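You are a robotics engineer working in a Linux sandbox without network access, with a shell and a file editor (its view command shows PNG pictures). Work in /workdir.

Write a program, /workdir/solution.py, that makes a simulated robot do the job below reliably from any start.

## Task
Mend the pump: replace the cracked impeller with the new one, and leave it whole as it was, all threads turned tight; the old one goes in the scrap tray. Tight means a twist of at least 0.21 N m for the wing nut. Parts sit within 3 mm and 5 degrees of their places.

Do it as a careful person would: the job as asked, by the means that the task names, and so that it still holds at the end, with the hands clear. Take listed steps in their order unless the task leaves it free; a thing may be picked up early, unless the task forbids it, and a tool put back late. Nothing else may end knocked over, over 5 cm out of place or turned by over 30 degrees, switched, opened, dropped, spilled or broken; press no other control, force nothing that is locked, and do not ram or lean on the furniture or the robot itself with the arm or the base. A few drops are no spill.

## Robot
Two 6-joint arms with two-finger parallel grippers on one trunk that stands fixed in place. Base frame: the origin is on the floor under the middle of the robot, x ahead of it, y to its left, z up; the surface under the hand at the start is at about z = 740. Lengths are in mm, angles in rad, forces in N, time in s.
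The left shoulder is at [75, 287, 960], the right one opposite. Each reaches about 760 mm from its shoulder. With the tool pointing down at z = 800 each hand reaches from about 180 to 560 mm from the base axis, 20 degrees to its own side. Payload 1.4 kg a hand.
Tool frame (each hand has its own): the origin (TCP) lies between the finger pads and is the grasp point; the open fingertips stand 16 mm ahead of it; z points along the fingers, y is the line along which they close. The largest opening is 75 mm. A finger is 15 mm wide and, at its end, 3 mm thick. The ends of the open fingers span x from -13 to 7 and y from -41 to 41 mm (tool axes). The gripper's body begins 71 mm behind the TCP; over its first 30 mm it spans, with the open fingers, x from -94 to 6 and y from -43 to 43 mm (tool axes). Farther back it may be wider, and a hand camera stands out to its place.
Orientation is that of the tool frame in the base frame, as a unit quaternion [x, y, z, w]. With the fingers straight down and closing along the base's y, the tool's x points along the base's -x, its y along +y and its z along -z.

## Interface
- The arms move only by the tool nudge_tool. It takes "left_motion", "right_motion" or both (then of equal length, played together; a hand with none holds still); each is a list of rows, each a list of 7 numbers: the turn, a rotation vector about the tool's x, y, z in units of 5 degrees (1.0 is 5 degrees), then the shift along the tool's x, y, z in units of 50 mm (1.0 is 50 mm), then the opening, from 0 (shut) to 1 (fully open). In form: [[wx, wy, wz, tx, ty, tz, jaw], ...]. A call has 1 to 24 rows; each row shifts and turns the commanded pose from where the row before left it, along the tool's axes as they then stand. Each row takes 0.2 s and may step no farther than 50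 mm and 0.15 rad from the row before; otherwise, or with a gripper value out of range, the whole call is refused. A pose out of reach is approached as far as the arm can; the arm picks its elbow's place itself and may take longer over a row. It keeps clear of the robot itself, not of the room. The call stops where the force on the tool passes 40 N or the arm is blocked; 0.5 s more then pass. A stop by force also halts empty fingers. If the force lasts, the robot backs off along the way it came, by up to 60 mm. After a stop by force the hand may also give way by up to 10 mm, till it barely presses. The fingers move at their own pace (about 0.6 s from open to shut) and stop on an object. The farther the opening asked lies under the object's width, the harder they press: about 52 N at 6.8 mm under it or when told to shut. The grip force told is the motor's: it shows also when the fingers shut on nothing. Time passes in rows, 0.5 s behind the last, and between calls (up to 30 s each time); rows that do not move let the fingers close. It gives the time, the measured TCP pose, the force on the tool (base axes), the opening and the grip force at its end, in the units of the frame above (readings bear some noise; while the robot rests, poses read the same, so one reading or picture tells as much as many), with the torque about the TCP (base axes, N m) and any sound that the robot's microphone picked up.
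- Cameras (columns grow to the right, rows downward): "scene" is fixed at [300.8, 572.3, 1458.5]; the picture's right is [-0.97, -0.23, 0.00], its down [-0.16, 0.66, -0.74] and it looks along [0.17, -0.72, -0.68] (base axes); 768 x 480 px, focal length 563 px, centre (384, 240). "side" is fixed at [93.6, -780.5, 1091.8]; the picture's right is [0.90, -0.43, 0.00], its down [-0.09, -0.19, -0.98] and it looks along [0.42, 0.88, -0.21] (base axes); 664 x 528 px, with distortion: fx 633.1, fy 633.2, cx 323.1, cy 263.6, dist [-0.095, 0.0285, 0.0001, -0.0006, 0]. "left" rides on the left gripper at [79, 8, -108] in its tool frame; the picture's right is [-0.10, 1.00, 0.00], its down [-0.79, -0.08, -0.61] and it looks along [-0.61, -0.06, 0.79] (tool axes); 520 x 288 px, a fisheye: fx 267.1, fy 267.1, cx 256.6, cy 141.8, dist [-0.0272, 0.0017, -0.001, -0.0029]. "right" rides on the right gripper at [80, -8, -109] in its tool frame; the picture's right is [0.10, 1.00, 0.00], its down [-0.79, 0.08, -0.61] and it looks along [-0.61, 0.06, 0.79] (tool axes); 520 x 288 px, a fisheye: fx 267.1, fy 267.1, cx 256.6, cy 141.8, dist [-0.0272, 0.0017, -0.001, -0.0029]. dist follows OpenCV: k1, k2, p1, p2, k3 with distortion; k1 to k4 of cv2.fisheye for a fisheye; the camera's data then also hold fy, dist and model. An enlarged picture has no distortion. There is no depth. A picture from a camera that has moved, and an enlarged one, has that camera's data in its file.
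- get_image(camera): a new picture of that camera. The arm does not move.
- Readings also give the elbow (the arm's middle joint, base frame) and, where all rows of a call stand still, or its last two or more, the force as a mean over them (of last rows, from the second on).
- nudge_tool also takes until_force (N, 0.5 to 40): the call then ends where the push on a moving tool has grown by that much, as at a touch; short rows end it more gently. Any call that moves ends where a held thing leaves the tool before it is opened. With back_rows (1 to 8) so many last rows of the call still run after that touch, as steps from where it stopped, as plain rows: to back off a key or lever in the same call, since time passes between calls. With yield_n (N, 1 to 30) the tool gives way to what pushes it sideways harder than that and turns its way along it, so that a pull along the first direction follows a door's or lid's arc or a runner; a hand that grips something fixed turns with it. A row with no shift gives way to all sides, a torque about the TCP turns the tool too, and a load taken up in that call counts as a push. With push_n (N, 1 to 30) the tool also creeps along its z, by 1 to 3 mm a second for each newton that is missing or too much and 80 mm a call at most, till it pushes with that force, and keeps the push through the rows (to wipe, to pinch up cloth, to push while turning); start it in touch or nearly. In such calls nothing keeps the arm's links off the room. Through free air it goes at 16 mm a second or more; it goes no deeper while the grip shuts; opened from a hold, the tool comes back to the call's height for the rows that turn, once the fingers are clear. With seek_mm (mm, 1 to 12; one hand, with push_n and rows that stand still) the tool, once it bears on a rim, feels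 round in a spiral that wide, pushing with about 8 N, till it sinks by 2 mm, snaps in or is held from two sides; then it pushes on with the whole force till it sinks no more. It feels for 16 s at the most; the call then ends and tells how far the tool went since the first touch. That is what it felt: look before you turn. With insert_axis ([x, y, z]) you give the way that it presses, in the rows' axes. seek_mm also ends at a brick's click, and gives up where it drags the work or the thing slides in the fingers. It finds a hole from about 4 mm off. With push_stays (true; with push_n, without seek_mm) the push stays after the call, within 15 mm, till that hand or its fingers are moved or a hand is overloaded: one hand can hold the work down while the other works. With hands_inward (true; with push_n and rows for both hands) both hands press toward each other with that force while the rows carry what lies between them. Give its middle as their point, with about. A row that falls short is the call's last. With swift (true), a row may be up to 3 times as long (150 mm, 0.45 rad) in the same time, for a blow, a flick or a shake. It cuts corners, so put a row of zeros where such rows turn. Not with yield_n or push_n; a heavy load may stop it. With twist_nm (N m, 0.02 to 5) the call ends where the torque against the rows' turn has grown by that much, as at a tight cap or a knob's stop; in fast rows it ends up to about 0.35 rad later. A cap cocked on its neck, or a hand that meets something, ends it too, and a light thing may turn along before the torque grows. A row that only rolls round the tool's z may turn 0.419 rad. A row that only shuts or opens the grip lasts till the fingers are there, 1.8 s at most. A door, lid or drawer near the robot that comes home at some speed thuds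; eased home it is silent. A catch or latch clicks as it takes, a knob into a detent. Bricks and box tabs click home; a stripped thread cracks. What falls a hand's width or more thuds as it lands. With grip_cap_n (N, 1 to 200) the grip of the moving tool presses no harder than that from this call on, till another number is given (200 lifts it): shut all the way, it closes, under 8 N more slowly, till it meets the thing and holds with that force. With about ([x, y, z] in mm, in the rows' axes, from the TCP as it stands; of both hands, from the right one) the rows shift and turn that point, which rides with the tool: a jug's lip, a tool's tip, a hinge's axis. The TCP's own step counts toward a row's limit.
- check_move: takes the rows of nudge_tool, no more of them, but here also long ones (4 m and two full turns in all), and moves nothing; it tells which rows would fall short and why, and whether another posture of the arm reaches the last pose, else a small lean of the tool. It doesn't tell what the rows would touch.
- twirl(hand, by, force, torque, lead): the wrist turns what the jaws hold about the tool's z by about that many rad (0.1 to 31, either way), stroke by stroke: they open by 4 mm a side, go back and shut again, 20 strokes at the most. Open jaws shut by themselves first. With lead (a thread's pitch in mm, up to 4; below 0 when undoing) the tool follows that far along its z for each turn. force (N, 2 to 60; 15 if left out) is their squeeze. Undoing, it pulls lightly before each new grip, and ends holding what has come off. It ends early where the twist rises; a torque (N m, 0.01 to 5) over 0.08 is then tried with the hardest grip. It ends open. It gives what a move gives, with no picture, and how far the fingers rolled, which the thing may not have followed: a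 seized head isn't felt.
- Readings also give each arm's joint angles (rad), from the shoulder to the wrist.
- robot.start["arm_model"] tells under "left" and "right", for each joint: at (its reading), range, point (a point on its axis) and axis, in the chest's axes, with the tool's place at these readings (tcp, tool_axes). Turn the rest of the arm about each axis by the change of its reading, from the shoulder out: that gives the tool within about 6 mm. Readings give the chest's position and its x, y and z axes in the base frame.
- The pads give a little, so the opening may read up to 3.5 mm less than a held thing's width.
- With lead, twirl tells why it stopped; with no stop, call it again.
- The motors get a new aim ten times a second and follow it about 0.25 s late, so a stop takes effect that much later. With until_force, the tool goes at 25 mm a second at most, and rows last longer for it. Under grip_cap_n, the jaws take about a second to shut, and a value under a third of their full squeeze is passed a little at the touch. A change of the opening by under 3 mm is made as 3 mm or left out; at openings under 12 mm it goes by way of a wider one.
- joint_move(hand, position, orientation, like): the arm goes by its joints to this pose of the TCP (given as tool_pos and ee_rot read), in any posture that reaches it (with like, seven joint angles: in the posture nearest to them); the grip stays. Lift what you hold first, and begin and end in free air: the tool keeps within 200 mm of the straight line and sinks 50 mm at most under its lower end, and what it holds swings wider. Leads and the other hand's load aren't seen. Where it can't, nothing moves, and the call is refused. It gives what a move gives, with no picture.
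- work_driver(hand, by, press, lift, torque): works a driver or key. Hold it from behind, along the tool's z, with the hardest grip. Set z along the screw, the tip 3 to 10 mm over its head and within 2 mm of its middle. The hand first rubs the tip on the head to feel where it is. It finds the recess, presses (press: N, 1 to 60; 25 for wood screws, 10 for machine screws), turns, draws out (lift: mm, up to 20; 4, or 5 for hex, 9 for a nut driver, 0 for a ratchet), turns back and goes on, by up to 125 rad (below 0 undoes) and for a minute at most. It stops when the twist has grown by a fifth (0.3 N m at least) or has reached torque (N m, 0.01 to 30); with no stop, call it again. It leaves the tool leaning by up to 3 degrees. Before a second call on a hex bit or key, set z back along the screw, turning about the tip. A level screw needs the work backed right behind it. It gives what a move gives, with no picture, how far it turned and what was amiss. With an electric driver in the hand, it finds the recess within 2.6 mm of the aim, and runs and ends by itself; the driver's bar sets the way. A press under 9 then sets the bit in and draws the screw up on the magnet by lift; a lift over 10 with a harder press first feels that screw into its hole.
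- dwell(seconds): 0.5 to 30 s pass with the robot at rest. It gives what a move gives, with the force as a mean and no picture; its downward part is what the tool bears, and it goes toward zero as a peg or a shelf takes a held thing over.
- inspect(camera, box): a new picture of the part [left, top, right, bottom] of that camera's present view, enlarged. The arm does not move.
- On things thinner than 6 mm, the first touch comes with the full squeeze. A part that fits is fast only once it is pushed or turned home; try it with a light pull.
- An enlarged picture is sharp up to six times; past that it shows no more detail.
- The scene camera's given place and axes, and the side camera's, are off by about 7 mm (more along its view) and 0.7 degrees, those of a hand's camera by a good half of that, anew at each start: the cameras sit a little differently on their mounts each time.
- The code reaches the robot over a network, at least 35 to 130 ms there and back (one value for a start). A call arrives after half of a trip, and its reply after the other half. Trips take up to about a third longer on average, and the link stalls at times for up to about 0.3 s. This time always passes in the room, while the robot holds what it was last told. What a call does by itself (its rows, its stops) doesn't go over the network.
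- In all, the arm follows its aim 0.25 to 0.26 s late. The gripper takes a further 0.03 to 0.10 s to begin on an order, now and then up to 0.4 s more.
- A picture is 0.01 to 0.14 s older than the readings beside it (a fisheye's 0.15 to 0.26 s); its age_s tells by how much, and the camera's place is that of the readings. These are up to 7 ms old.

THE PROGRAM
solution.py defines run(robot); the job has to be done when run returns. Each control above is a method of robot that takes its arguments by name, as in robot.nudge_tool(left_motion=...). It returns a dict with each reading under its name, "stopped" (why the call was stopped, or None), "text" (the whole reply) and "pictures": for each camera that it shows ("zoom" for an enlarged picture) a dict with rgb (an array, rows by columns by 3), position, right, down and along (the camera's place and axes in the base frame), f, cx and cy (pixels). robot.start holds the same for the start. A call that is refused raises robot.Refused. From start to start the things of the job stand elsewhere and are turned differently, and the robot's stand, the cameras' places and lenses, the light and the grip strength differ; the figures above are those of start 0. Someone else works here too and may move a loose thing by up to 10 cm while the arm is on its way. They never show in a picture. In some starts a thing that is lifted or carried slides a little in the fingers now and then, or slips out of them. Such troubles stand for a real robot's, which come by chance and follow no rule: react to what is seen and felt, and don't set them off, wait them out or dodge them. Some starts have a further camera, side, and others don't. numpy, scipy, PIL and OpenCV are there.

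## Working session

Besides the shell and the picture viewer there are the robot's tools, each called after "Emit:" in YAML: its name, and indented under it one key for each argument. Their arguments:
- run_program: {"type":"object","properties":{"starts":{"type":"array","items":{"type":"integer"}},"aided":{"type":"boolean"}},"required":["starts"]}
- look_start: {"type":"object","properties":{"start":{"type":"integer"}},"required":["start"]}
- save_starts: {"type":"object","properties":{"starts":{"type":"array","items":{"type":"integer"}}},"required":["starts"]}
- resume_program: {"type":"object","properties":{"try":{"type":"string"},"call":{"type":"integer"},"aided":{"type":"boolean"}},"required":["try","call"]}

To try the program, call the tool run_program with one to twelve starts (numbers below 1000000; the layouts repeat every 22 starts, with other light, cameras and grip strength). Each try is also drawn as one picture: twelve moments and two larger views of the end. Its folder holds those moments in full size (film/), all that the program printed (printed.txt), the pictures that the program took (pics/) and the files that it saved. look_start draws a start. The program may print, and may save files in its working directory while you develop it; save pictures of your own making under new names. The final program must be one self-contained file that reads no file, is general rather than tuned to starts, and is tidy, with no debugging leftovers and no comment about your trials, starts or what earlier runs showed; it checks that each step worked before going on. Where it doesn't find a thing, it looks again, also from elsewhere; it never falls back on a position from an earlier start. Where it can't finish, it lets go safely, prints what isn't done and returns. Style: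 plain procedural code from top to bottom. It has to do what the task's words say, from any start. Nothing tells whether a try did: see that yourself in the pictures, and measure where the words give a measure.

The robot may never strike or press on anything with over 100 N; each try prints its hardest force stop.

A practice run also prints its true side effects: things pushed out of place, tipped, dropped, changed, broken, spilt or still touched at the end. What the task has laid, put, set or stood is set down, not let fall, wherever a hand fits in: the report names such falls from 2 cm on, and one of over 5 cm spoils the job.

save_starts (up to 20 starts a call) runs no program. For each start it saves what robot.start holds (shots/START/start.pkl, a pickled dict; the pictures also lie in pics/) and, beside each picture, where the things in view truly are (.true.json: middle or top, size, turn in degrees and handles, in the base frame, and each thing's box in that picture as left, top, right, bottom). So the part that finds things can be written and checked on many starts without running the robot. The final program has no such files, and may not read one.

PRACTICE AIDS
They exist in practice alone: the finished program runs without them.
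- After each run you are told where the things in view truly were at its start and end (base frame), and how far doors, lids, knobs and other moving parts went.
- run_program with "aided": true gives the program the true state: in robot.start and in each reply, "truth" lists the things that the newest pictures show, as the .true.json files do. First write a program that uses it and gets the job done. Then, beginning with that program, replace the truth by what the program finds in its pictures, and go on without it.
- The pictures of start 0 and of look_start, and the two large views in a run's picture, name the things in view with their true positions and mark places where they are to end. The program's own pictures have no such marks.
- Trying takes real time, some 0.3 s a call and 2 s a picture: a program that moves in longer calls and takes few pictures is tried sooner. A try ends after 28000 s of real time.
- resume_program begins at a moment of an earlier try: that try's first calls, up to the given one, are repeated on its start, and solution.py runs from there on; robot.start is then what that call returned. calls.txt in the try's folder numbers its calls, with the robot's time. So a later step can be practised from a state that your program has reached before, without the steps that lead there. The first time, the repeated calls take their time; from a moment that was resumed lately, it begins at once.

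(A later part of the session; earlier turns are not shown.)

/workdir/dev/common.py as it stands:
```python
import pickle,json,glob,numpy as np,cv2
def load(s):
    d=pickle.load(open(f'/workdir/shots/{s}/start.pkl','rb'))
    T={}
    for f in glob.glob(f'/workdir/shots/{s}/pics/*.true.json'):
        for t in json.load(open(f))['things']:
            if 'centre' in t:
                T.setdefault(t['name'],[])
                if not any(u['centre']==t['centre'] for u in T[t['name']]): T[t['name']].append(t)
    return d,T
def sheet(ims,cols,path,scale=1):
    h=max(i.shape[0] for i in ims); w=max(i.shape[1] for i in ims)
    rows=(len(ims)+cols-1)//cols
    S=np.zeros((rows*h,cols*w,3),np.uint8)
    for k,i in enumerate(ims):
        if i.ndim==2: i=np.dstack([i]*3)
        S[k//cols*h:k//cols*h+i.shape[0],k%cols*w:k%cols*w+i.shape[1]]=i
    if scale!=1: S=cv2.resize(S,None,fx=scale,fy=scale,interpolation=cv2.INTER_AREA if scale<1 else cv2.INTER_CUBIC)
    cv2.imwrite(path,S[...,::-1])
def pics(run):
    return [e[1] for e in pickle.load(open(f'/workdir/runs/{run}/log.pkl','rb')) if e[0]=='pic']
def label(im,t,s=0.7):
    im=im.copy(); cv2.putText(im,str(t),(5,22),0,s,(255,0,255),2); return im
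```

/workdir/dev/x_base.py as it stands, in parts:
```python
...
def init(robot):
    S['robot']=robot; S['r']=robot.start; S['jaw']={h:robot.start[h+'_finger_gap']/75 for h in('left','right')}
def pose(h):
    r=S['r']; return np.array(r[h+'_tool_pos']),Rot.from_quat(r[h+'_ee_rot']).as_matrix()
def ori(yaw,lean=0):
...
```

View /workdir/v/a.png

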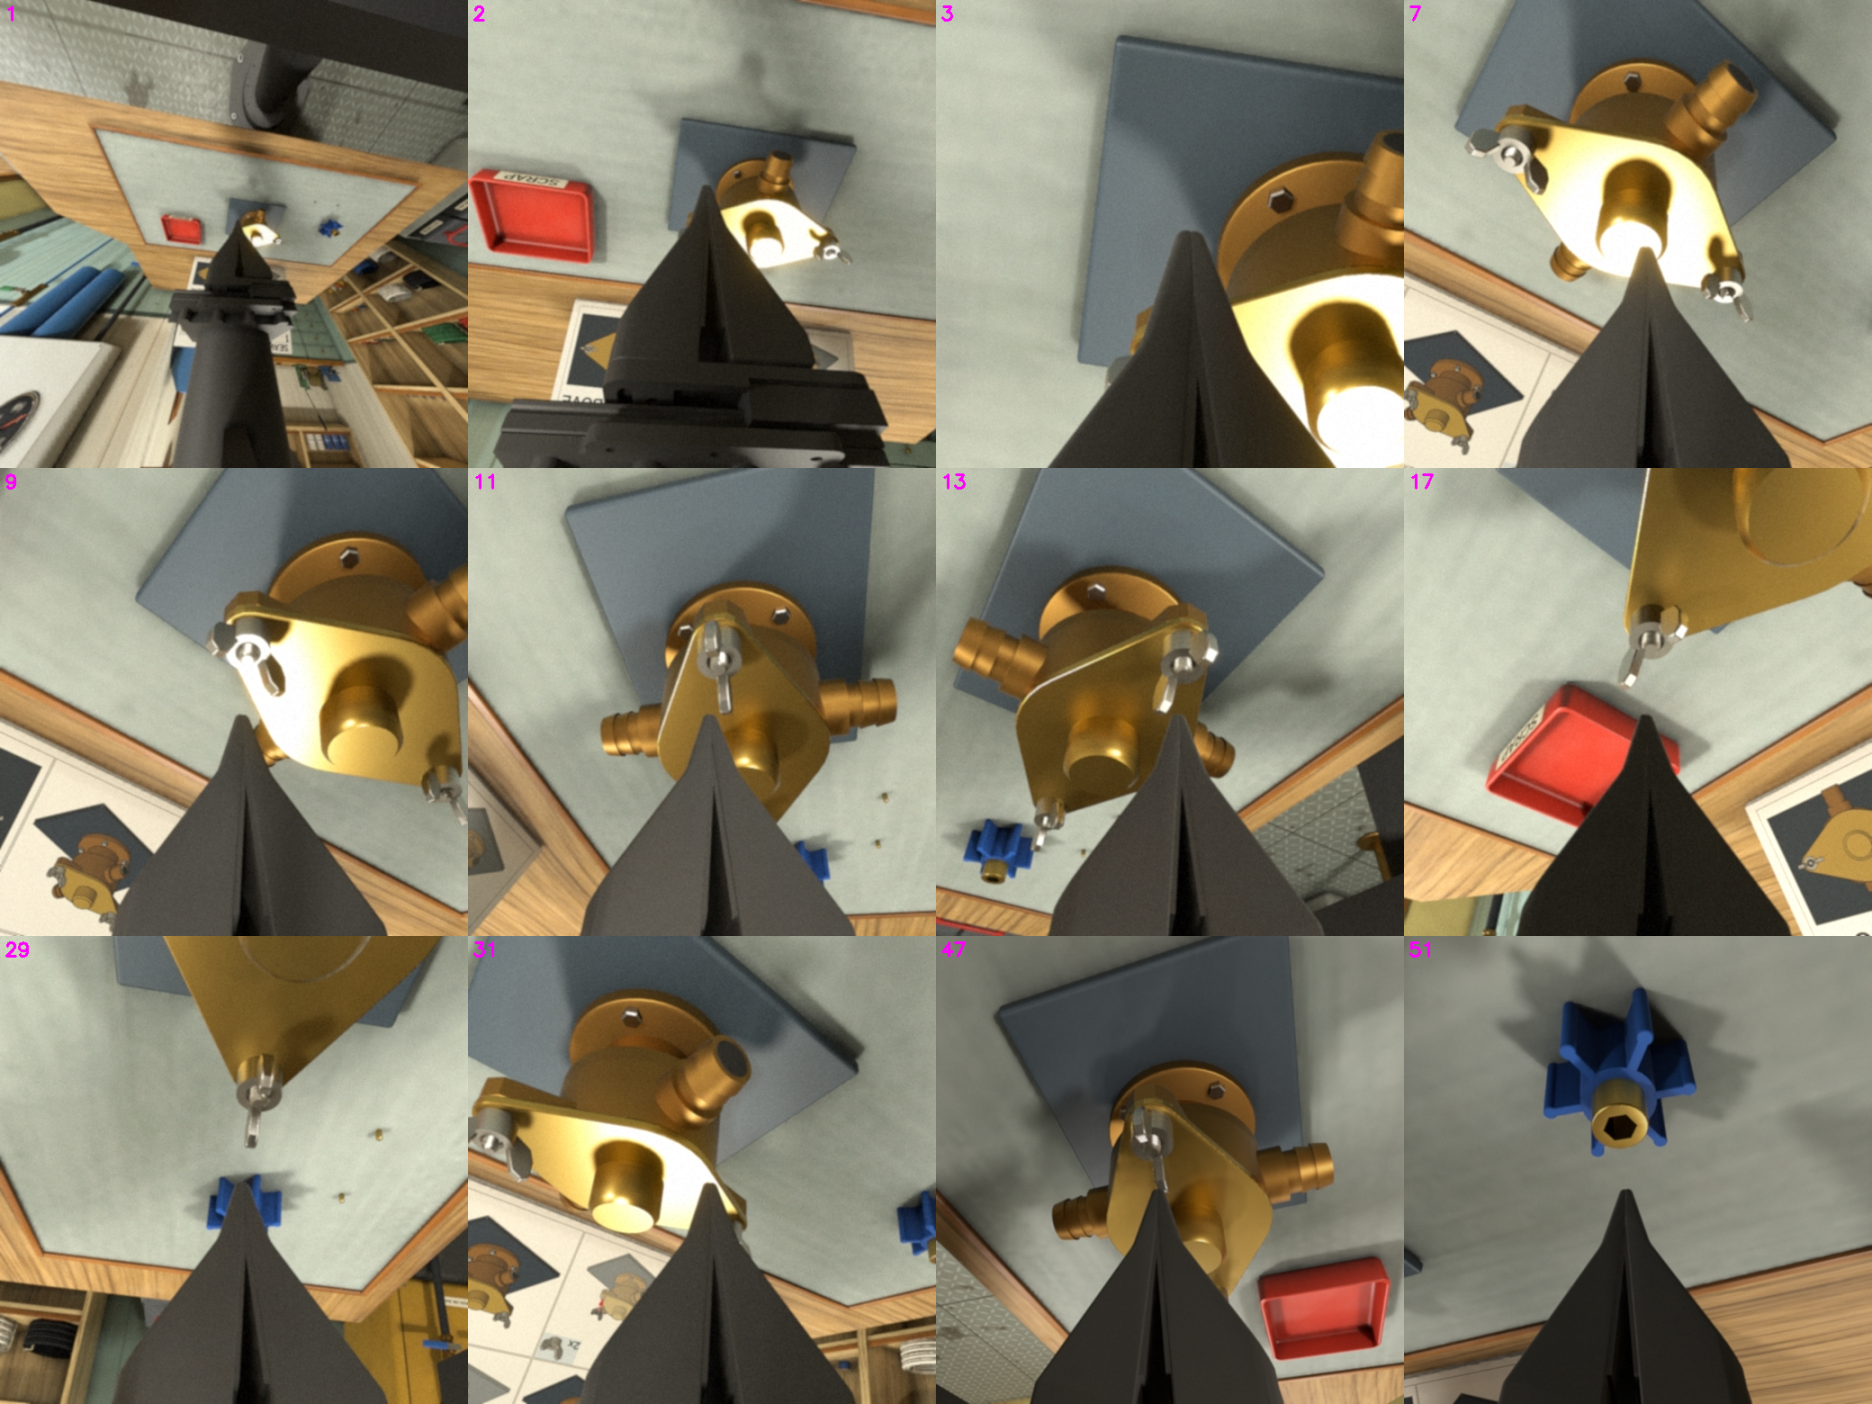

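```bash
cd /workdir; cat > dev/vis0.py <<'E'
import numpy as np, cv2
from scipy.spatial import ConvexHull
from scipy.spatial.transform import Rotation as Rot
from scipy.ndimage import map_coordinates
def turn(v): return Rot.from_rotvec(v).as_matrix()
def frame(R=np.eye(3),p=(0,0,0)):
    T=np.eye(4);T[:3,:3]=R;T[:3,3]=p;return T
def apply(T,P): return np.asarray(P)@T[:3,:3].T+T[:3,3]
def inv(T): return frame(T[:3,:3].T,-T[:3,:3].T@T[:3,3])
def cam_frame(pic): 
    R=Rot.from_matrix(np.array([pic['right'],pic['down'],pic['along']]).T).as_matrix()
    return frame(R,pic['position'])
def project(pic,Q):
    r=np.maximum(np.hypot(Q[...,0],Q[...,1]),1e-9); m=pic.get('model')
    if m=='fisheye':
        th=np.arctan2(r,Q[...,2]);k=pic['dist'];t2=np.minimum(th*th,2.0)
        s=th*(1+t2*(k[0]+t2*(k[1]+t2*(k[2]+t2*k[3]))))/r
    else:
        s=1/np.maximum(Q[...,2],1e-3)
        if m=='radial':
            t2=np.minimum((r*s)**2,1.);k=pic['dist'];s=s*(1+t2*(k[0]+t2*k[1]))
    return np.stack([pic['cx']-.5+pic['f']*Q[...,0]*s,pic['cy']-.5+pic.get('fy',pic['f'])*Q[...,1]*s],-1)
def ray(pic,uv):
    uv=np.asarray(uv,float);x=(uv[...,0]+.5-pic['cx'])/pic['f'];y=(uv[...,1]+.5-pic['cy'])/pic.get('fy',pic['f'])
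    rd=np.maximum(np.hypot(x,y),1e-9)
    if pic.get('model')=='fisheye':
        th=rd.copy();k=pic['dist']
        for _ in range(6):
            t2=th*th;th=rd/(1+t2*(k[0]+t2*(k[1]+t2*(k[2]+t2*k[3]))))
    else: th=np.arctan(rd)
    return np.stack([x/rd*np.sin(th),y/rd*np.sin(th),np.cos(th)],-1)
def ring(r,z,x=0,y=0,n=48,ph=0):
    a=np.arange(n)*2*np.pi/n+ph;return np.c_[x+r*np.cos(a),y+r*np.sin(a),np.full(n,z)]
def solid(name,V,tracked=True,blocks=True):
    V=np.vstack(V);H=ConvexHull(V);E=[]
    for i,(s,nb) in enumerate(zip(H.simplices,H.neighbors)):
        for k in range(3):
            if nb[k]>i and H.equations[i,:3]@H.equations[nb[k],:3]<1-1e-7: E.append((s[k-1],s[k-2],i,nb[k]))
    E=np.array(E)
    return dict(name=name,V=V,ia=E[:,0],ib=E[:,1],f1=H.equations[E[:,2]],f2=H.equations[E[:,3]],planes=np.unique(H.equations.round(6),axis=0),tracked=tracked,blocks=blocks)
def hidden(solids,eye,P,margin=0.15):
    out=np.zeros(len(P),bool)
    for s in solids:
        if not s['blocks']: continue
        pl=s['planes'];a=pl[:,:3]@eye+pl[:,3]+margin;b=P@pl[:,:3].T+pl[:,3]+margin
        with np.errstate(divide='ignore',invalid='ignore'): t=a/(a-b)
        lo=np.where((a>0)&(b<=0),t,0).max(1);hi=np.where((a<=0)&(b>0),t,1).min(1)
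        out|=(lo<hi)&~((a>0)&(b>0)).any(1)
    return out
def contour(solids,eye,f,gap=4.,crease=0.8):
    P=[];D=[];I=[]
    for k,s in enumerate(solids):
        if not s['tracked']: continue
        v1=s['f1'][:,:3]@eye+s['f1'][:,3]>0;v2=s['f2'][:,:3]@eye+s['f2'][:,3]>0
        sharp=(s['f1'][:,:3]*s['f2'][:,:3]).sum(1)<crease
        e=np.flatnonzero((v1!=v2)|(v1&v2&sharp))
        A=s['V'][s['ia'][e]];B=s['V'][s['ib'][e]]
        M=(A+B)/2-eye;dist=np.linalg.norm(M,axis=1)
        L=np.linalg.norm(np.cross(B-A,M),axis=1)/dist**2*f/gap
        c=np.r_[0,np.cumsum(L)];u=np.arange(.5,c[-1]);j=np.searchsorted(c,u)-1;t=(u-c[j])/L[j]
        P.append(A[j]+(B-A)[j]*t[:,None]);D.append((B-A)[j]/np.linalg.norm((B-A)[j],axis=1)[:,None])
        I.append(np.c_[np.full(len(j),k),s['ia'][e][j],s['ib'][e][j],t,(v1!=v2)[e][j]])
    P,D,I=np.vstack(P),np.vstack(D),np.vstack(I)
    ok=~hidden(solids,eye,P)
    return P[ok],D[ok],I[ok]
def draw(pic,T,solids,scale=1,im=None,col=(0,255,0),gap=3):
    if im is None: im=cv2.resize(pic['rgb'],None,fx=scale,fy=scale,interpolation=cv2.INTER_CUBIC)
    P,D,I=contour(solids,T[:3,3],pic['f']*scale,gap)
    Q=apply(inv(T),P);uv=(project(pic,Q[Q[:,2]>5])+.5)*scale-.5
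    for u,v in np.round(uv).astype(int):
        if 0<=u<im.shape[1] and 0<=v<im.shape[0]: im[v,u]=col
    return im
def features(pic,sigma=0.8):
    x=np.sqrt(cv2.GaussianBlur(pic['rgb'].astype(np.float32),(0,0),sigma)+8)
    F=np.dstack([x.mean(2),(x[...,0]-x[...,2])*1.2,(x[...,0]+x[...,2])-2*x[...,1]])
    return cv2.Sobel(F,-1,1,0,scale=1/8),cv2.Sobel(F,-1,0,1,scale=1/8)
def search(G,uv,nr,reach,pull=None):
    s=np.arange(-reach,reach+.01,.5,dtype=np.float32)
    X=(uv[:,0,None]+nr[:,0,None]*s).astype(np.float32);Y=(uv[:,1,None]+nr[:,1,None]*s).astype(np.float32)
    gx=cv2.remap(G[0],X,Y,cv2.INTER_CUBIC);gy=cv2.remap(G[1],X,Y,cv2.INTER_CUBIC)
    a=((gx*nr[:,0,None,None]+gy*nr[:,1,None,None])**2).sum(2);b=((gx*nr[:,1,None,None]-gy*nr[:,0,None,None])**2).sum(2)
    m=np.sqrt(a);good=np.sqrt(np.maximum(a-4*b,0))
    peak=(m[:,1:-1]>m[:,:-2])&(m[:,1:-1]>=m[:,2:])
    sc=peak*good[:,1:-1]/(good[:,1:-1]+.3)*np.exp(-.5*(s[1:-1]/(pull or reach*.6))**2)
    j=sc.argmax(1);i=np.arange(len(j));l,c,r=m[i,j],m[i,j+1],m[i,j+2]
    off=s[j+1]+.5*np.clip(.5*(l-r)/np.minimum(l-2*c+r,-1e-6),-.5,.5)
    g=good[i,j+1]*peak[i,j]
    return off,np.clip((g-.06)/.25,0,1)
E
cat > dev/geo0.py <<'E'
from vis0 import *
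PAR=dict(px=65,py=85,pz=760,fr=38,fz=766,nr=24,hz=791,hr=38,cz=836,kr=15,kz=855,kb=2,bz=811,br1=13,bx1=47,br2=10,bx2=67,bxl=57,br3=11,br4=9.5,er=10,ez=823,wx=167,wy=392,wz=760,ox=175,oy=400,nutr=7.5,nutz=846,tx=50,ty=60,tz=777,boltr=31)
def rect(x,y,z,x0=0,y0=0): return np.array([[x0+a*x,y0+b*y,z] for a in(-1,1) for b in(-1,1)],float)
def alongx(V,s,z): return np.c_[s*V[:,2],V[:,0],V[:,1]+z]
def model(p,cover=True):
    globals().update(p)
    S=[solid('plate',[rect(px,py,752),rect(px,py,pz)]),solid('flange',[ring(fr,pz),ring(fr,fz)]),solid('neck',[ring(nr,fz),ring(nr,hz)]),solid('house',[ring(hr,hz),ring(hr,832)])]
    for s in (-1,1):
        S+=[solid('boss',[alongx(ring(br1,x,n=24),s,bz) for x in (30,bx1)]),solid('pipe',[alongx(ring(br2,x,n=24),s,bz) for x in (bx1,bxl)]),solid('barb',[alongx(ring(r,x,n=24),s,bz) for r,x in ((br3,bxl),(br4,bx2))])]
        S+=[solid('nut',[ring(nutr,z,0,58*s,24) for z in (cz,nutz)])]
        for t in (-1,1):
            S+=[solid('rimx',[rect((ox-wx)/2,oy,z,t*(ox+wx)/2) for z in (752,wz)])] if s>0 else [solid('rimy',[rect(wx,(oy-wy)/2,z,0,t*(oy+wy)/2) for z in (752,wz)])]
    S+=[solid('cover',[ring(hr,z) for z in (832,cz)]+[ring(er,z,0,58*s,24) for z in (832,cz) for s in (-1,1)]),solid('knob',[ring(kr,cz),ring(kr,kz-kb),ring(kr-kb,kz)])]
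    S+=[solid('tray',[rect(tx,ty,z,70,-230) for z in (752,tz)])]
    return S
E
cat > dev/t1.py <<'E'
from common import *; from geo0 import *
def jp(f):
    p=json.load(open(f+'.json'));p['rgb']=cv2.imread(f+'.png')[...,::-1].copy();return p
S=model(PAR);ims=[]
for n,sh in (('001',(0,0)),('003',(0,0))):
    p=jp(f'../runs/003_start0/pics/{n}_zoom');T=frame(p=[-455,50,0])@cam_frame(p)
    # coarse shift search
    G=features(p,1.5);mag=np.sqrt((G[0]**2+G[1]**2).sum(2));mag=mag/(mag+.3)
    P,D,I=contour([s for s in S if s['name'] not in('tray','rimx','rimy')],T[:3,3],p['f']);uv=np.round(project(p,apply(inv(T),P))).astype(int)
    best=max((mag[np.clip(uv[:,1]+b,0,mag.shape[0]-1),np.clip(uv[:,0]+a,0,mag.shape[1]-1)].mean(),a,b) for a in range(-90,90) for b in range(-90,90))
    print(best);p['cx']+=best[1];p['cy']+=best[2]
    ims.append(draw(p,T,S,1.4,gap=2))
sheet(ims,2,'../v/a.png')
E
cd dev; python3 t1.py
```

```text
(np.float32(0.5084409), -11, -18)
(np.float32(0.4162314), -8, -26)
```

View /workdir/v/a.png

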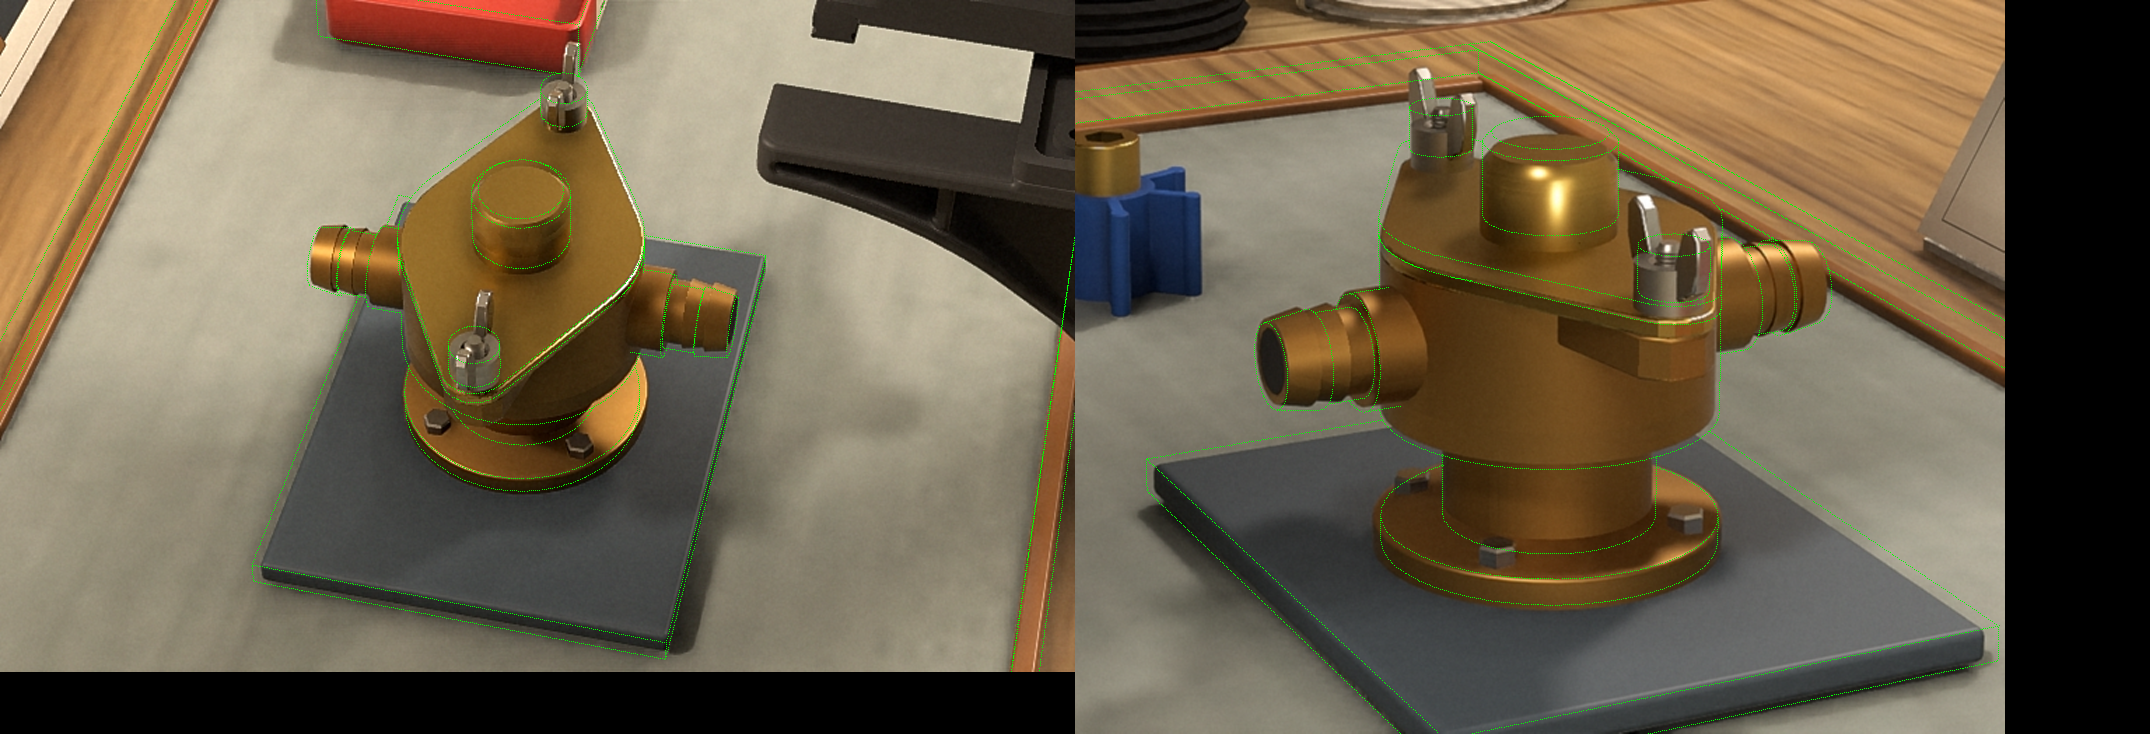

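```bash
cd /workdir/dev; cat > geo0.py <<'E'
from vis0 import *
import vis0
PAR=dict(px=65,py=85,pz=758,fr=40,fz=764,nr=24,hz=792,hr=38,cz=835.5,kr=15,kz=855,kb=2,bz=811,br1=13,bx1=47,br2=10,bx2=67,bxl=57,br3=11,br4=9.5,er=10,ez=823,wx=167,wy=392,wz=756,ox=175,oy=400,nutr=7.5,nutz=845,tx=50,ty=60,tz=777,boltr=32,boltz=768,boltn=4,cr=38,lx=17,ly=34,lx2=9,ly2=63,lx3=4,ly3=67)
def rect(x,y,z,x0=0,y0=0): return np.array([[x0+a*x,y0+b*y,z] for a in(-1,1) for b in(-1,1)],float)
def alongx(V,s,z): return np.c_[s*V[:,2],V[:,0],V[:,1]+z]
def model(p,light=False):
    globals().update(p)
    solid=(lambda n,V,**k:dict(V=np.vstack(V))) if light else vis0.solid
    S=[solid('plate',[rect(px,py,752),rect(px,py,pz)]),solid('flange',[ring(fr,pz),ring(fr,fz)]),solid('neck',[ring(nr,fz),ring(nr,hz)]),solid('house',[ring(hr,hz),ring(hr,832)])]
    for s in (-1,1):
        S+=[solid('boss',[alongx(ring(br1,x,n=24),s,bz) for x in (30,bx1)]),solid('pipe',[alongx(ring(br2,x,n=24),s,bz) for x in (bx1,bxl)]),solid('barb',[alongx(ring(r,x,n=24),s,bz) for r,x in ((br3,bxl),(br4,bx2))])]
        S+=[solid('nut',[ring(nutr,z,0,58*s,24) for z in (cz,nutz)]),solid('wing',[rect(1.8,16,z,0,58*s) for z in (838,857)],tracked=False)]
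        S+=[solid('lug',[[[a*x,s*y,z] for a in(-1,1) for x,y in((lx,ly),(lx2,ly2),(lx3,ly3)) for z in(ez,832)]])]
        for t in (-1,1):
            S+=[solid('rimx',[rect((ox-wx)/2,oy,z,t*(ox+wx)/2) for z in (752,wz)])] if s>0 else [solid('rimy',[rect(wx,(oy-wy)/2,z,0,t*(oy+wy)/2) for z in (752,wz)])]
            S+=[solid('bolt',[ring(boltn,z,s*boltr*.7071,t*boltr*.7071,6) for z in (fz,boltz)])]
    S+=[solid('cover',[ring(cr,z) for z in (832,cz)]+[ring(er,z,0,58*s,24) for z in (832,cz) for s in (-1,1)]),solid('knob',[ring(kr,cz),ring(kr,kz-kb),ring(kr-kb,kz)])]
    S+=[solid('tray',[rect(tx,ty,z,70,-230) for z in (752,tz)],tracked=False)]
    return S
def tool_of(p):
    h=p['cam'];st=p['state'];return frame(Rot.from_quat(st[h+'_ee_rot']).as_matrix(),st[h+'_tool_pos'])
def fingers(gap):
    S=[]
    for s in(-1,1):
        g=gap/2
        S+=[solid('finger',[[[x,s*(g+y),z] for z,xs,ys in((19,(-16,10),(-4,7)),(-15,(-30,10),(-4,15))) for x in xs for y in ys]],tracked=False),
            solid('finger',[[[x,s*(g+y),z] for z,xs,ys in((-15,(-30,10),(-4,15)),(-60,(-94,10),(-4,40))) for x in xs for y in ys]],tracked=False)]
    return S+[solid('hand',[rect(52,60,z,-42) for z in(-55,-130)],tracked=False)]
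def measure(p,G,T,S,reach,gap=4):
    P,D,I=contour(S,T[:3,3],p['f'],gap);Q=apply(inv(T),P)
    uv=project(p,Q);H,W=p['rgb'].shape[:2]
    ok=(Q[:,2]>10)&(uv[:,0]>4)&(uv[:,0]<W-5)&(uv[:,1]>4)&(uv[:,1]<H-5)
    if p.get('model')=='fisheye': ok&=np.hypot(uv[:,0]-p['cx'],uv[:,1]-p['cy'])<265
    if p['cam'] in('left','right'):
        M=inv(tool_of(p))@cam_frame(p);ok&=~hidden(fingers(p['state'][p['cam']+'_finger_gap']),M[:3,3],apply(M,Q))
    P,D,I,Q,uv=P[ok],D[ok],I[ok],Q[ok],uv[ok]
    d=project(p,Q+.1*D@T[:3,:3])-uv;d/=np.linalg.norm(d,axis=1)[:,None];nr=d[:,::-1]*[1,-1]
    off,w=search(G,uv,nr,reach)
    g=np.stack([((project(p,Q+.01*e)-uv)*nr).sum(1)/.01 for e in np.eye(3)],1)@T[:3,:3].T  # px per mm in world
    return P,g,off,w,I
def posejac(P,g,T): return -np.c_[g,np.cross(P-T[:3,3],g)]
def bump(T,x): return frame(turn(x[3:])@T[:3,:3],T[:3,3]+x[:3])
def fit(ps,T,S,sched=(10,7,5,4,3,3),prior=(10,.05)):
    Gs=[features(p,.8) for p in ps]
    for reach in sched:
        J=[];o=[];w=[]
        for p,G in zip(ps,Gs):
            P,g,off,ww,I=measure(p,G,T,S,reach);J.append(posejac(P,g,T));o.append(off);w.append(ww)
        J,o,w=np.vstack(J),np.concatenate(o),np.concatenate(w);x=np.zeros(6)
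        for k in range(8):
            c=max(reach*.5*.75**k,.6);W=w/(1+((o-J@x)/c)**2)**2
            A=J.T@(J*W[:,None])+np.diag([prior[0]**-2]*3+[prior[1]**-2]*3)*10;x=np.linalg.solve(A,J.T@(W*o))
        T=bump(T,x)
    return T,(w*(abs(o-J@x)<1)).sum()/len(w),A
def coarse(p,T,S,pivot,amax=8,step=1.):
    G=features(p,1.5);P,D,I=contour(S,T[:3,3],p['f'],8);Q=apply(inv(T),P);uv=project(p,Q);H,W=p['rgb'].shape[:2]
    ok=(Q[:,2]>10)&(uv[:,0]>4)&(uv[:,0]<W-5)&(uv[:,1]>4)&(uv[:,1]<H-5)
    if p['cam'] in('left','right'):
        M=inv(tool_of(p))@cam_frame(p);ok&=~hidden(fingers(p['state'][p['cam']+'_finger_gap']),M[:3,3],apply(M,Q))
    P,D,Q,uv=P[ok],D[ok],Q[ok],uv[ok];d=project(p,Q+.1*D@T[:3,:3])-uv;ang=np.round((np.arctan2(d[:,1],d[:,0])+np.pi/2)/np.pi*12).astype(int)%12
    maps=[]
    for a in np.arange(12)*np.pi/12:
        n=np.cos(a),np.sin(a);m=np.sqrt(np.maximum(((G[0]*n[0]+G[1]*n[1])**2).sum(2)-4*((G[0]*n[1]-G[1]*n[0])**2).sum(2),0));maps.append(cv2.GaussianBlur(m/(m+.2),(0,0),1.5))
    maps=np.array(maps);rng=np.random.default_rng(0)
    def score(X):
        Rm=Rot.from_rotvec(X[:,3:]).as_matrix();Qs=(np.einsum('kji,knj->kni',Rm,P[None]-pivot-X[:,None,:3])+pivot-T[:3,3])@T[:3,:3]
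        u=np.round(project(p,Qs)).astype(int);return maps[ang[None],np.clip(u[...,1],0,H-1),np.clip(u[...,0],0,W-1)].mean(1)
    sg=np.array([6,6,6,.05,.05,.05]);X=rng.normal(size=(4000,6))*sg
    for k in range(7):
        s=score(X);top=X[np.argsort(-s)[:40]];X=np.vstack([top,np.repeat(top,25,0)+rng.normal(size=(1000,6))*sg*.3*.7**k])
    x=top[0];R=turn(x[3:]);return frame(R@T[:3,:3],R@(T[:3,3]-pivot)+pivot+x[:3]),s.max()
E
cat > t2.py <<'E'
from common import *; from geo0 import *
np.set_printoptions(precision=2,suppress=True,linewidth=200)
S=model(PAR);O=frame(p=[-455,50,0]);views=[]
for run in ('005_start0','005_start22'):
    P=pics(run);ims=[]
    for i in [0]+list(range(4,len(P),2)):
        p=P[i];z=P[i+(2 if i==0 else 1)];T0=O@cam_frame(p);tool=O@tool_of(p)
        T,s=coarse(p,T0,S,tool[:3,3]);T,q,A=fit([p],T,S,(6,4,3));T,q,A=fit([p,z],T,S,(5,4,3,3))
        E=T@inv(T0);print(i,p['cam'],tool[:3,3],'%.2f %.2f'%(s,q),apply(E,tool[:3,3])-tool[:3,3],np.degrees(Rot.from_matrix(E[:3,:3]).as_rotvec()),np.degrees(Rot.from_matrix(E[:3,:3]).as_rotvec())@tool[:3,:3])
        views.append((run,i,[p,z],T,q));ims.append(label(draw(p,T,S,1),i))
sheet(ims[::2],3,'../v/a.png',1.2);pickle.dump(views,open('views.pkl','wb'))
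E
time python3 t2.py
```

```text
0 right [-98.9 -59.8 962.4] 0.65 0.65 [-0.04 -5.2   1.71] [-1.91  0.2   2.41] [ 1.93  0.21 -2.4 ]
4 right [-29.4  -6.9 931.6] 0.65 0.58 [ 1.57 -5.14  1.58] [-1.9   0.41  2.5 ] [ 1.87  0.44 -2.51]
6 right [-35.7 -12.5 919.7] 0.64 0.53 [ 0.83 -5.95  0.48] [-2.6   0.26  1.87] [ 1.65  1.48 -2.33]
8 right [  0.4 -54.8 899.6] 0.63 0.55 [ 0.45 -2.97  1.37] [-2.51  0.62  2.33] [ 1.13  1.77 -2.77]
10 right [ -1.7 -59.3 890. ] 0.59 0.56 [ 1.54 -2.5   1.2 ] [-2.39  0.01  2.28] [ 0.17  2.25 -2.41]
12 right [  1.3 -58.3 890.1] 0.60 0.55 [ 3.69 -1.77  4.57] [-1.96  0.1   2.84] [-1.62  1.73 -2.51]
14 right [ -1.7 -56.8 884.8] 0.66 0.47 [-1.73 -4.78  3.23] [-1.79  1.27  2.75] [ 1.34  0.79 -3.16]
16 right [  1.  -58.1 895.2] 0.63 0.58 [-1.69 -2.01  4.6 ] [-2.04  1.46  2.54] [ 1.54 -0.99 -3.06]
18 right [  1.7 -61.6 890.4] 0.61 0.58 [ 4.03 -3.5   3.48] [-1.89  0.58  2.41] [ 1.37  1.38 -2.43]
20 right [ -1.4 -57.8 881.7] 0.61 0.60 [ 4.46 -2.1   2.18] [-1.95  0.73  2.25] [-1.5   1.52 -2.2 ]
22 right [ -2.8 -54.6 890.1] 0.60 0.59 [-2.37 -2.15  2.69] [-1.8   1.05  3.25] [ 1.88 -0.99 -3.22]
24 right [  3.6  -6.3 892. ] 0.66 0.55 [ 1.9  -5.67  1.39] [-2.78  0.65  1.94] [ 1.54  1.88 -2.45]
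26 right [ -1.3  61.3 887.4] 0.65 0.50 [ 1.36 -6.79 -0.54] [-2.57  0.18  1.77] [ 1.18  1.5  -2.48]
28 right [ -1.   60.1 900.7] 0.71 0.64 [ 2.52 -2.9   0.01] [-2.38 -0.27  2.09] [-0.68  2.3  -2.09]
30 right [-74.6  -1.3 894.2] 0.61 0.45 [-5.06 -8.78  5.46] [-3.01  0.57  1.73] [ 1.23  2.02 -2.61]
32 right [ -50.9 -107.5  862.3] 0.60 0.48 [-1.34 -6.44  1.86] [-1.86 -0.1   1.61] [ 0.2   1.54 -1.91]
34 right [ -52.5 -151.9  804. ] 0.56 0.47 [-0.7  -3.07  0.99] [-2.01  0.4   2.45] [ 1.06  1.05 -2.83]
36 right [  46.6 -219.3  856.4] 0.60 0.61 [-1.42  0.98  1.25] [-1.74  1.22  2.41] [ 1.06  1.21 -2.78]
38 right [-102.6  110.2  854. ] 0.56 0.57 [ 4.27 -7.41  1.49] [-2.57 -0.99  1.97] [ 1.9   1.1  -2.58]
40 left [-96.9 152.7 933.8] 0.60 0.56 [-7.99  2.31  7.2 ] [ 1.68 -0.1  -0.14] [-1.68 -0.08  0.13]
42 left [-37.6  79.4 931.1] 0.62 0.59 [-11.83  10.04   2.19] [1.54 0.01 0.32] [-1.37  0.76  0.03]
44 left [  2.8  55.9 891.3] 0.61 0.60 [-12.28   9.82   3.87] [ 1.53 -0.05 -0.05] [-1.21  0.84  0.41]
46 left [  0.7  57.7 889.6] 0.58 0.51 [-0.09 14.25  3.07] [ 2.18 -0.09  0.25] [ 0.22  2.16 -0.32]
48 left [  0.7  56.3 890.1] 0.63 0.71 [-7.28 -6.5   3.76] [ 1.86  0.   -0.26] [-1.33 -1.17  0.62]
50 left [-16.4 245.2 840.8] 0.52 0.63 [-15.44   1.23   2.96] [ 1.64 -0.27  0.5 ] [-1.73  0.16 -0.01]
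52 left [-18.2 246.1 833.1] 0.53 0.56 [-9.4   3.87  6.02] [ 0.69 -0.24 -0.62] [-0.73 -0.05  0.62]
54 left [-99.7 208.5 805.5] 0.57 0.63 [-8.54  9.13  1.39] [ 0.68 -0.34 -0.86] [-0.47 -0.16  1.04]
0 right [-98.3 -61.2 961.4] 0.63 0.57 [ 2.95 -8.15 -5.66] [-1.91 -0.7   2.24] [ 1.93 -0.69 -2.23]
4 right [-29.3  -7.5 933.2] 0.60 0.53 [ 7.34 -7.45 -5.04] [-1.99 -0.22  2.78] [ 1.96 -0.19 -2.81]
6 right [-36.5 -11.1 919.4] 0.62 0.50 [ 6.85 -5.97 -7.12] [-2.43 -0.58  1.94] [ 1.91  0.66 -2.44]
8 right [ -0.8 -55.4 896.4] 0.61 0.49 [ 6.71 -2.38 -4.28] [-2.54  0.07  2.11] [ 1.49  1.32 -2.64]
10 right [  0.9 -57.9 892.3] 0.54 0.47 [ 7.16  1.37 -2.96] [-2.44  0.18  2.1 ] [ 0.07  2.33 -2.22]
12 right [  0.9 -58.3 890.7] 0.57 0.49 [ 3.59  5.49 -2.08] [-1.71 -0.12  2.39] [-1.22  1.59 -2.15]
14 right [ -2.4 -58.  884.5] 0.65 0.50 [ 3.09 -7.05 -6.44] [-2.64 -0.09  2.6 ] [ 1.84 -0.73 -3.13]
16 right [  1.3 -57.1 896.1] 0.60 0.57 [-0.33 -8.51 -2.39] [-2.82  1.21  2.28] [ 1.76 -1.82 -2.87]
18 right [  2.9 -61.1 890.8] 0.59 0.55 [ 9.05 -3.77 -3.57] [-2.2  -0.17  2.09] [ 2.    0.89 -2.12]
20 right [ -3.5 -58.3 879.7] 0.59 0.50 [ 4.31  4.42 -3.74] [-1.93  0.1   2.59] [-0.9   1.8  -2.52]
22 right [  1.  -57.2 893. ] 0.58 0.59 [-2.4  -5.61 -5.35] [-2.76  0.88  2.66] [ 2.16 -1.93 -2.67]
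24 right [  3.9  -5.  891.9] 0.63 0.49 [ 8.6  -5.17 -4.47] [-2.89 -0.04  2.04] [ 1.92  1.33 -2.66]
26 right [ -3.6  59.1 884.9] 0.63 0.57 [ 8.3  -5.34 -4.93] [-3.23 -0.27  1.69] [ 1.96  1.43 -2.73]
28 right [  1.1  60.4 901.2] 0.67 0.52 [ 5.61  3.68 -3.91] [-2.37 -0.68  2.19] [-0.35  2.3  -2.34]
30 right [-73.6  -2.6 893. ] 0.60 0.36 [ 7.66 -6.57 -3.44] [-2.78 -0.37  2.55] [ 1.07  1.11 -3.46]
32 right [ -50.4 -108.5  863.6] 0.58 0.49 [ 5.81 -0.51 -4.03] [-1.75 -0.04  1.77] [ 0.02  1.48 -2.01]
34 right [ -52.7 -150.8  804.8] 0.52 0.41 [ 4.56 -6.71 -5.2 ] [-2.01 -0.85  2.63] [ 1.43 -0.12 -3.1 ]
36 right [  47.4 -220.6  855.6] 0.58 0.54 [ 4.57 -1.98 -3.06] [-2.02  0.51  2.34] [ 1.33  0.51 -2.79]
38 right [-102.3  109.   855.2] 0.52 0.58 [10.81 -6.34 -4.31] [-2.47 -1.5   1.88] [ 2.22  0.65 -2.56]
40 left [-95.5 152.5 933.7] 0.57 0.48 [-5.27  5.99  0.05] [ 1.65 -1.66 -0.22] [-1.65 -1.66  0.23]
42 left [-35.5  80.4 930.7] 0.59 0.49 [-3.64  6.5   2.31] [ 1.85 -0.72 -0.13] [-1.86  0.29  0.62]
44 left [  1.3  56.9 891.7] 0.59 0.49 [-2.95  9.51 -2.99] [ 1.21 -0.49 -0.56] [-1.08  0.28  0.88]
46 left [  1.7  55.3 890.8] 0.56 0.51 [ 2.9   6.42 -1.74] [ 1.5   0.44 -0.11] [ 0.71  1.39 -0.07]
48 left [ -2.2  56.4 888.8] 0.62 0.58 [-2.46  0.21  0.35] [ 1.92 -0.37 -0.91] [-0.99 -1.5   1.19]
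50 left [-15.5 245.4 841.4] 0.49 0.42 [-3.63  5.29 -0.27] [ 1.29 -1.43 -0.24] [-1.47 -1.05  0.69]
52 left [-17.6 245.7 835. ] 0.50 0.51 [-2.69  2.81  3.17] [ 1.   -1.06 -0.18] [-1.24 -0.76  0.18]
54 left [-102.1  209.   807.8] 0.54 0.57 [ 0.12  8.51 -0.45] [ 1.21 -0.38 -0.62] [-1.04 -0.04  0.96]
real	0m48.717s
user	1m6.173s
sys	0m2.942s
```

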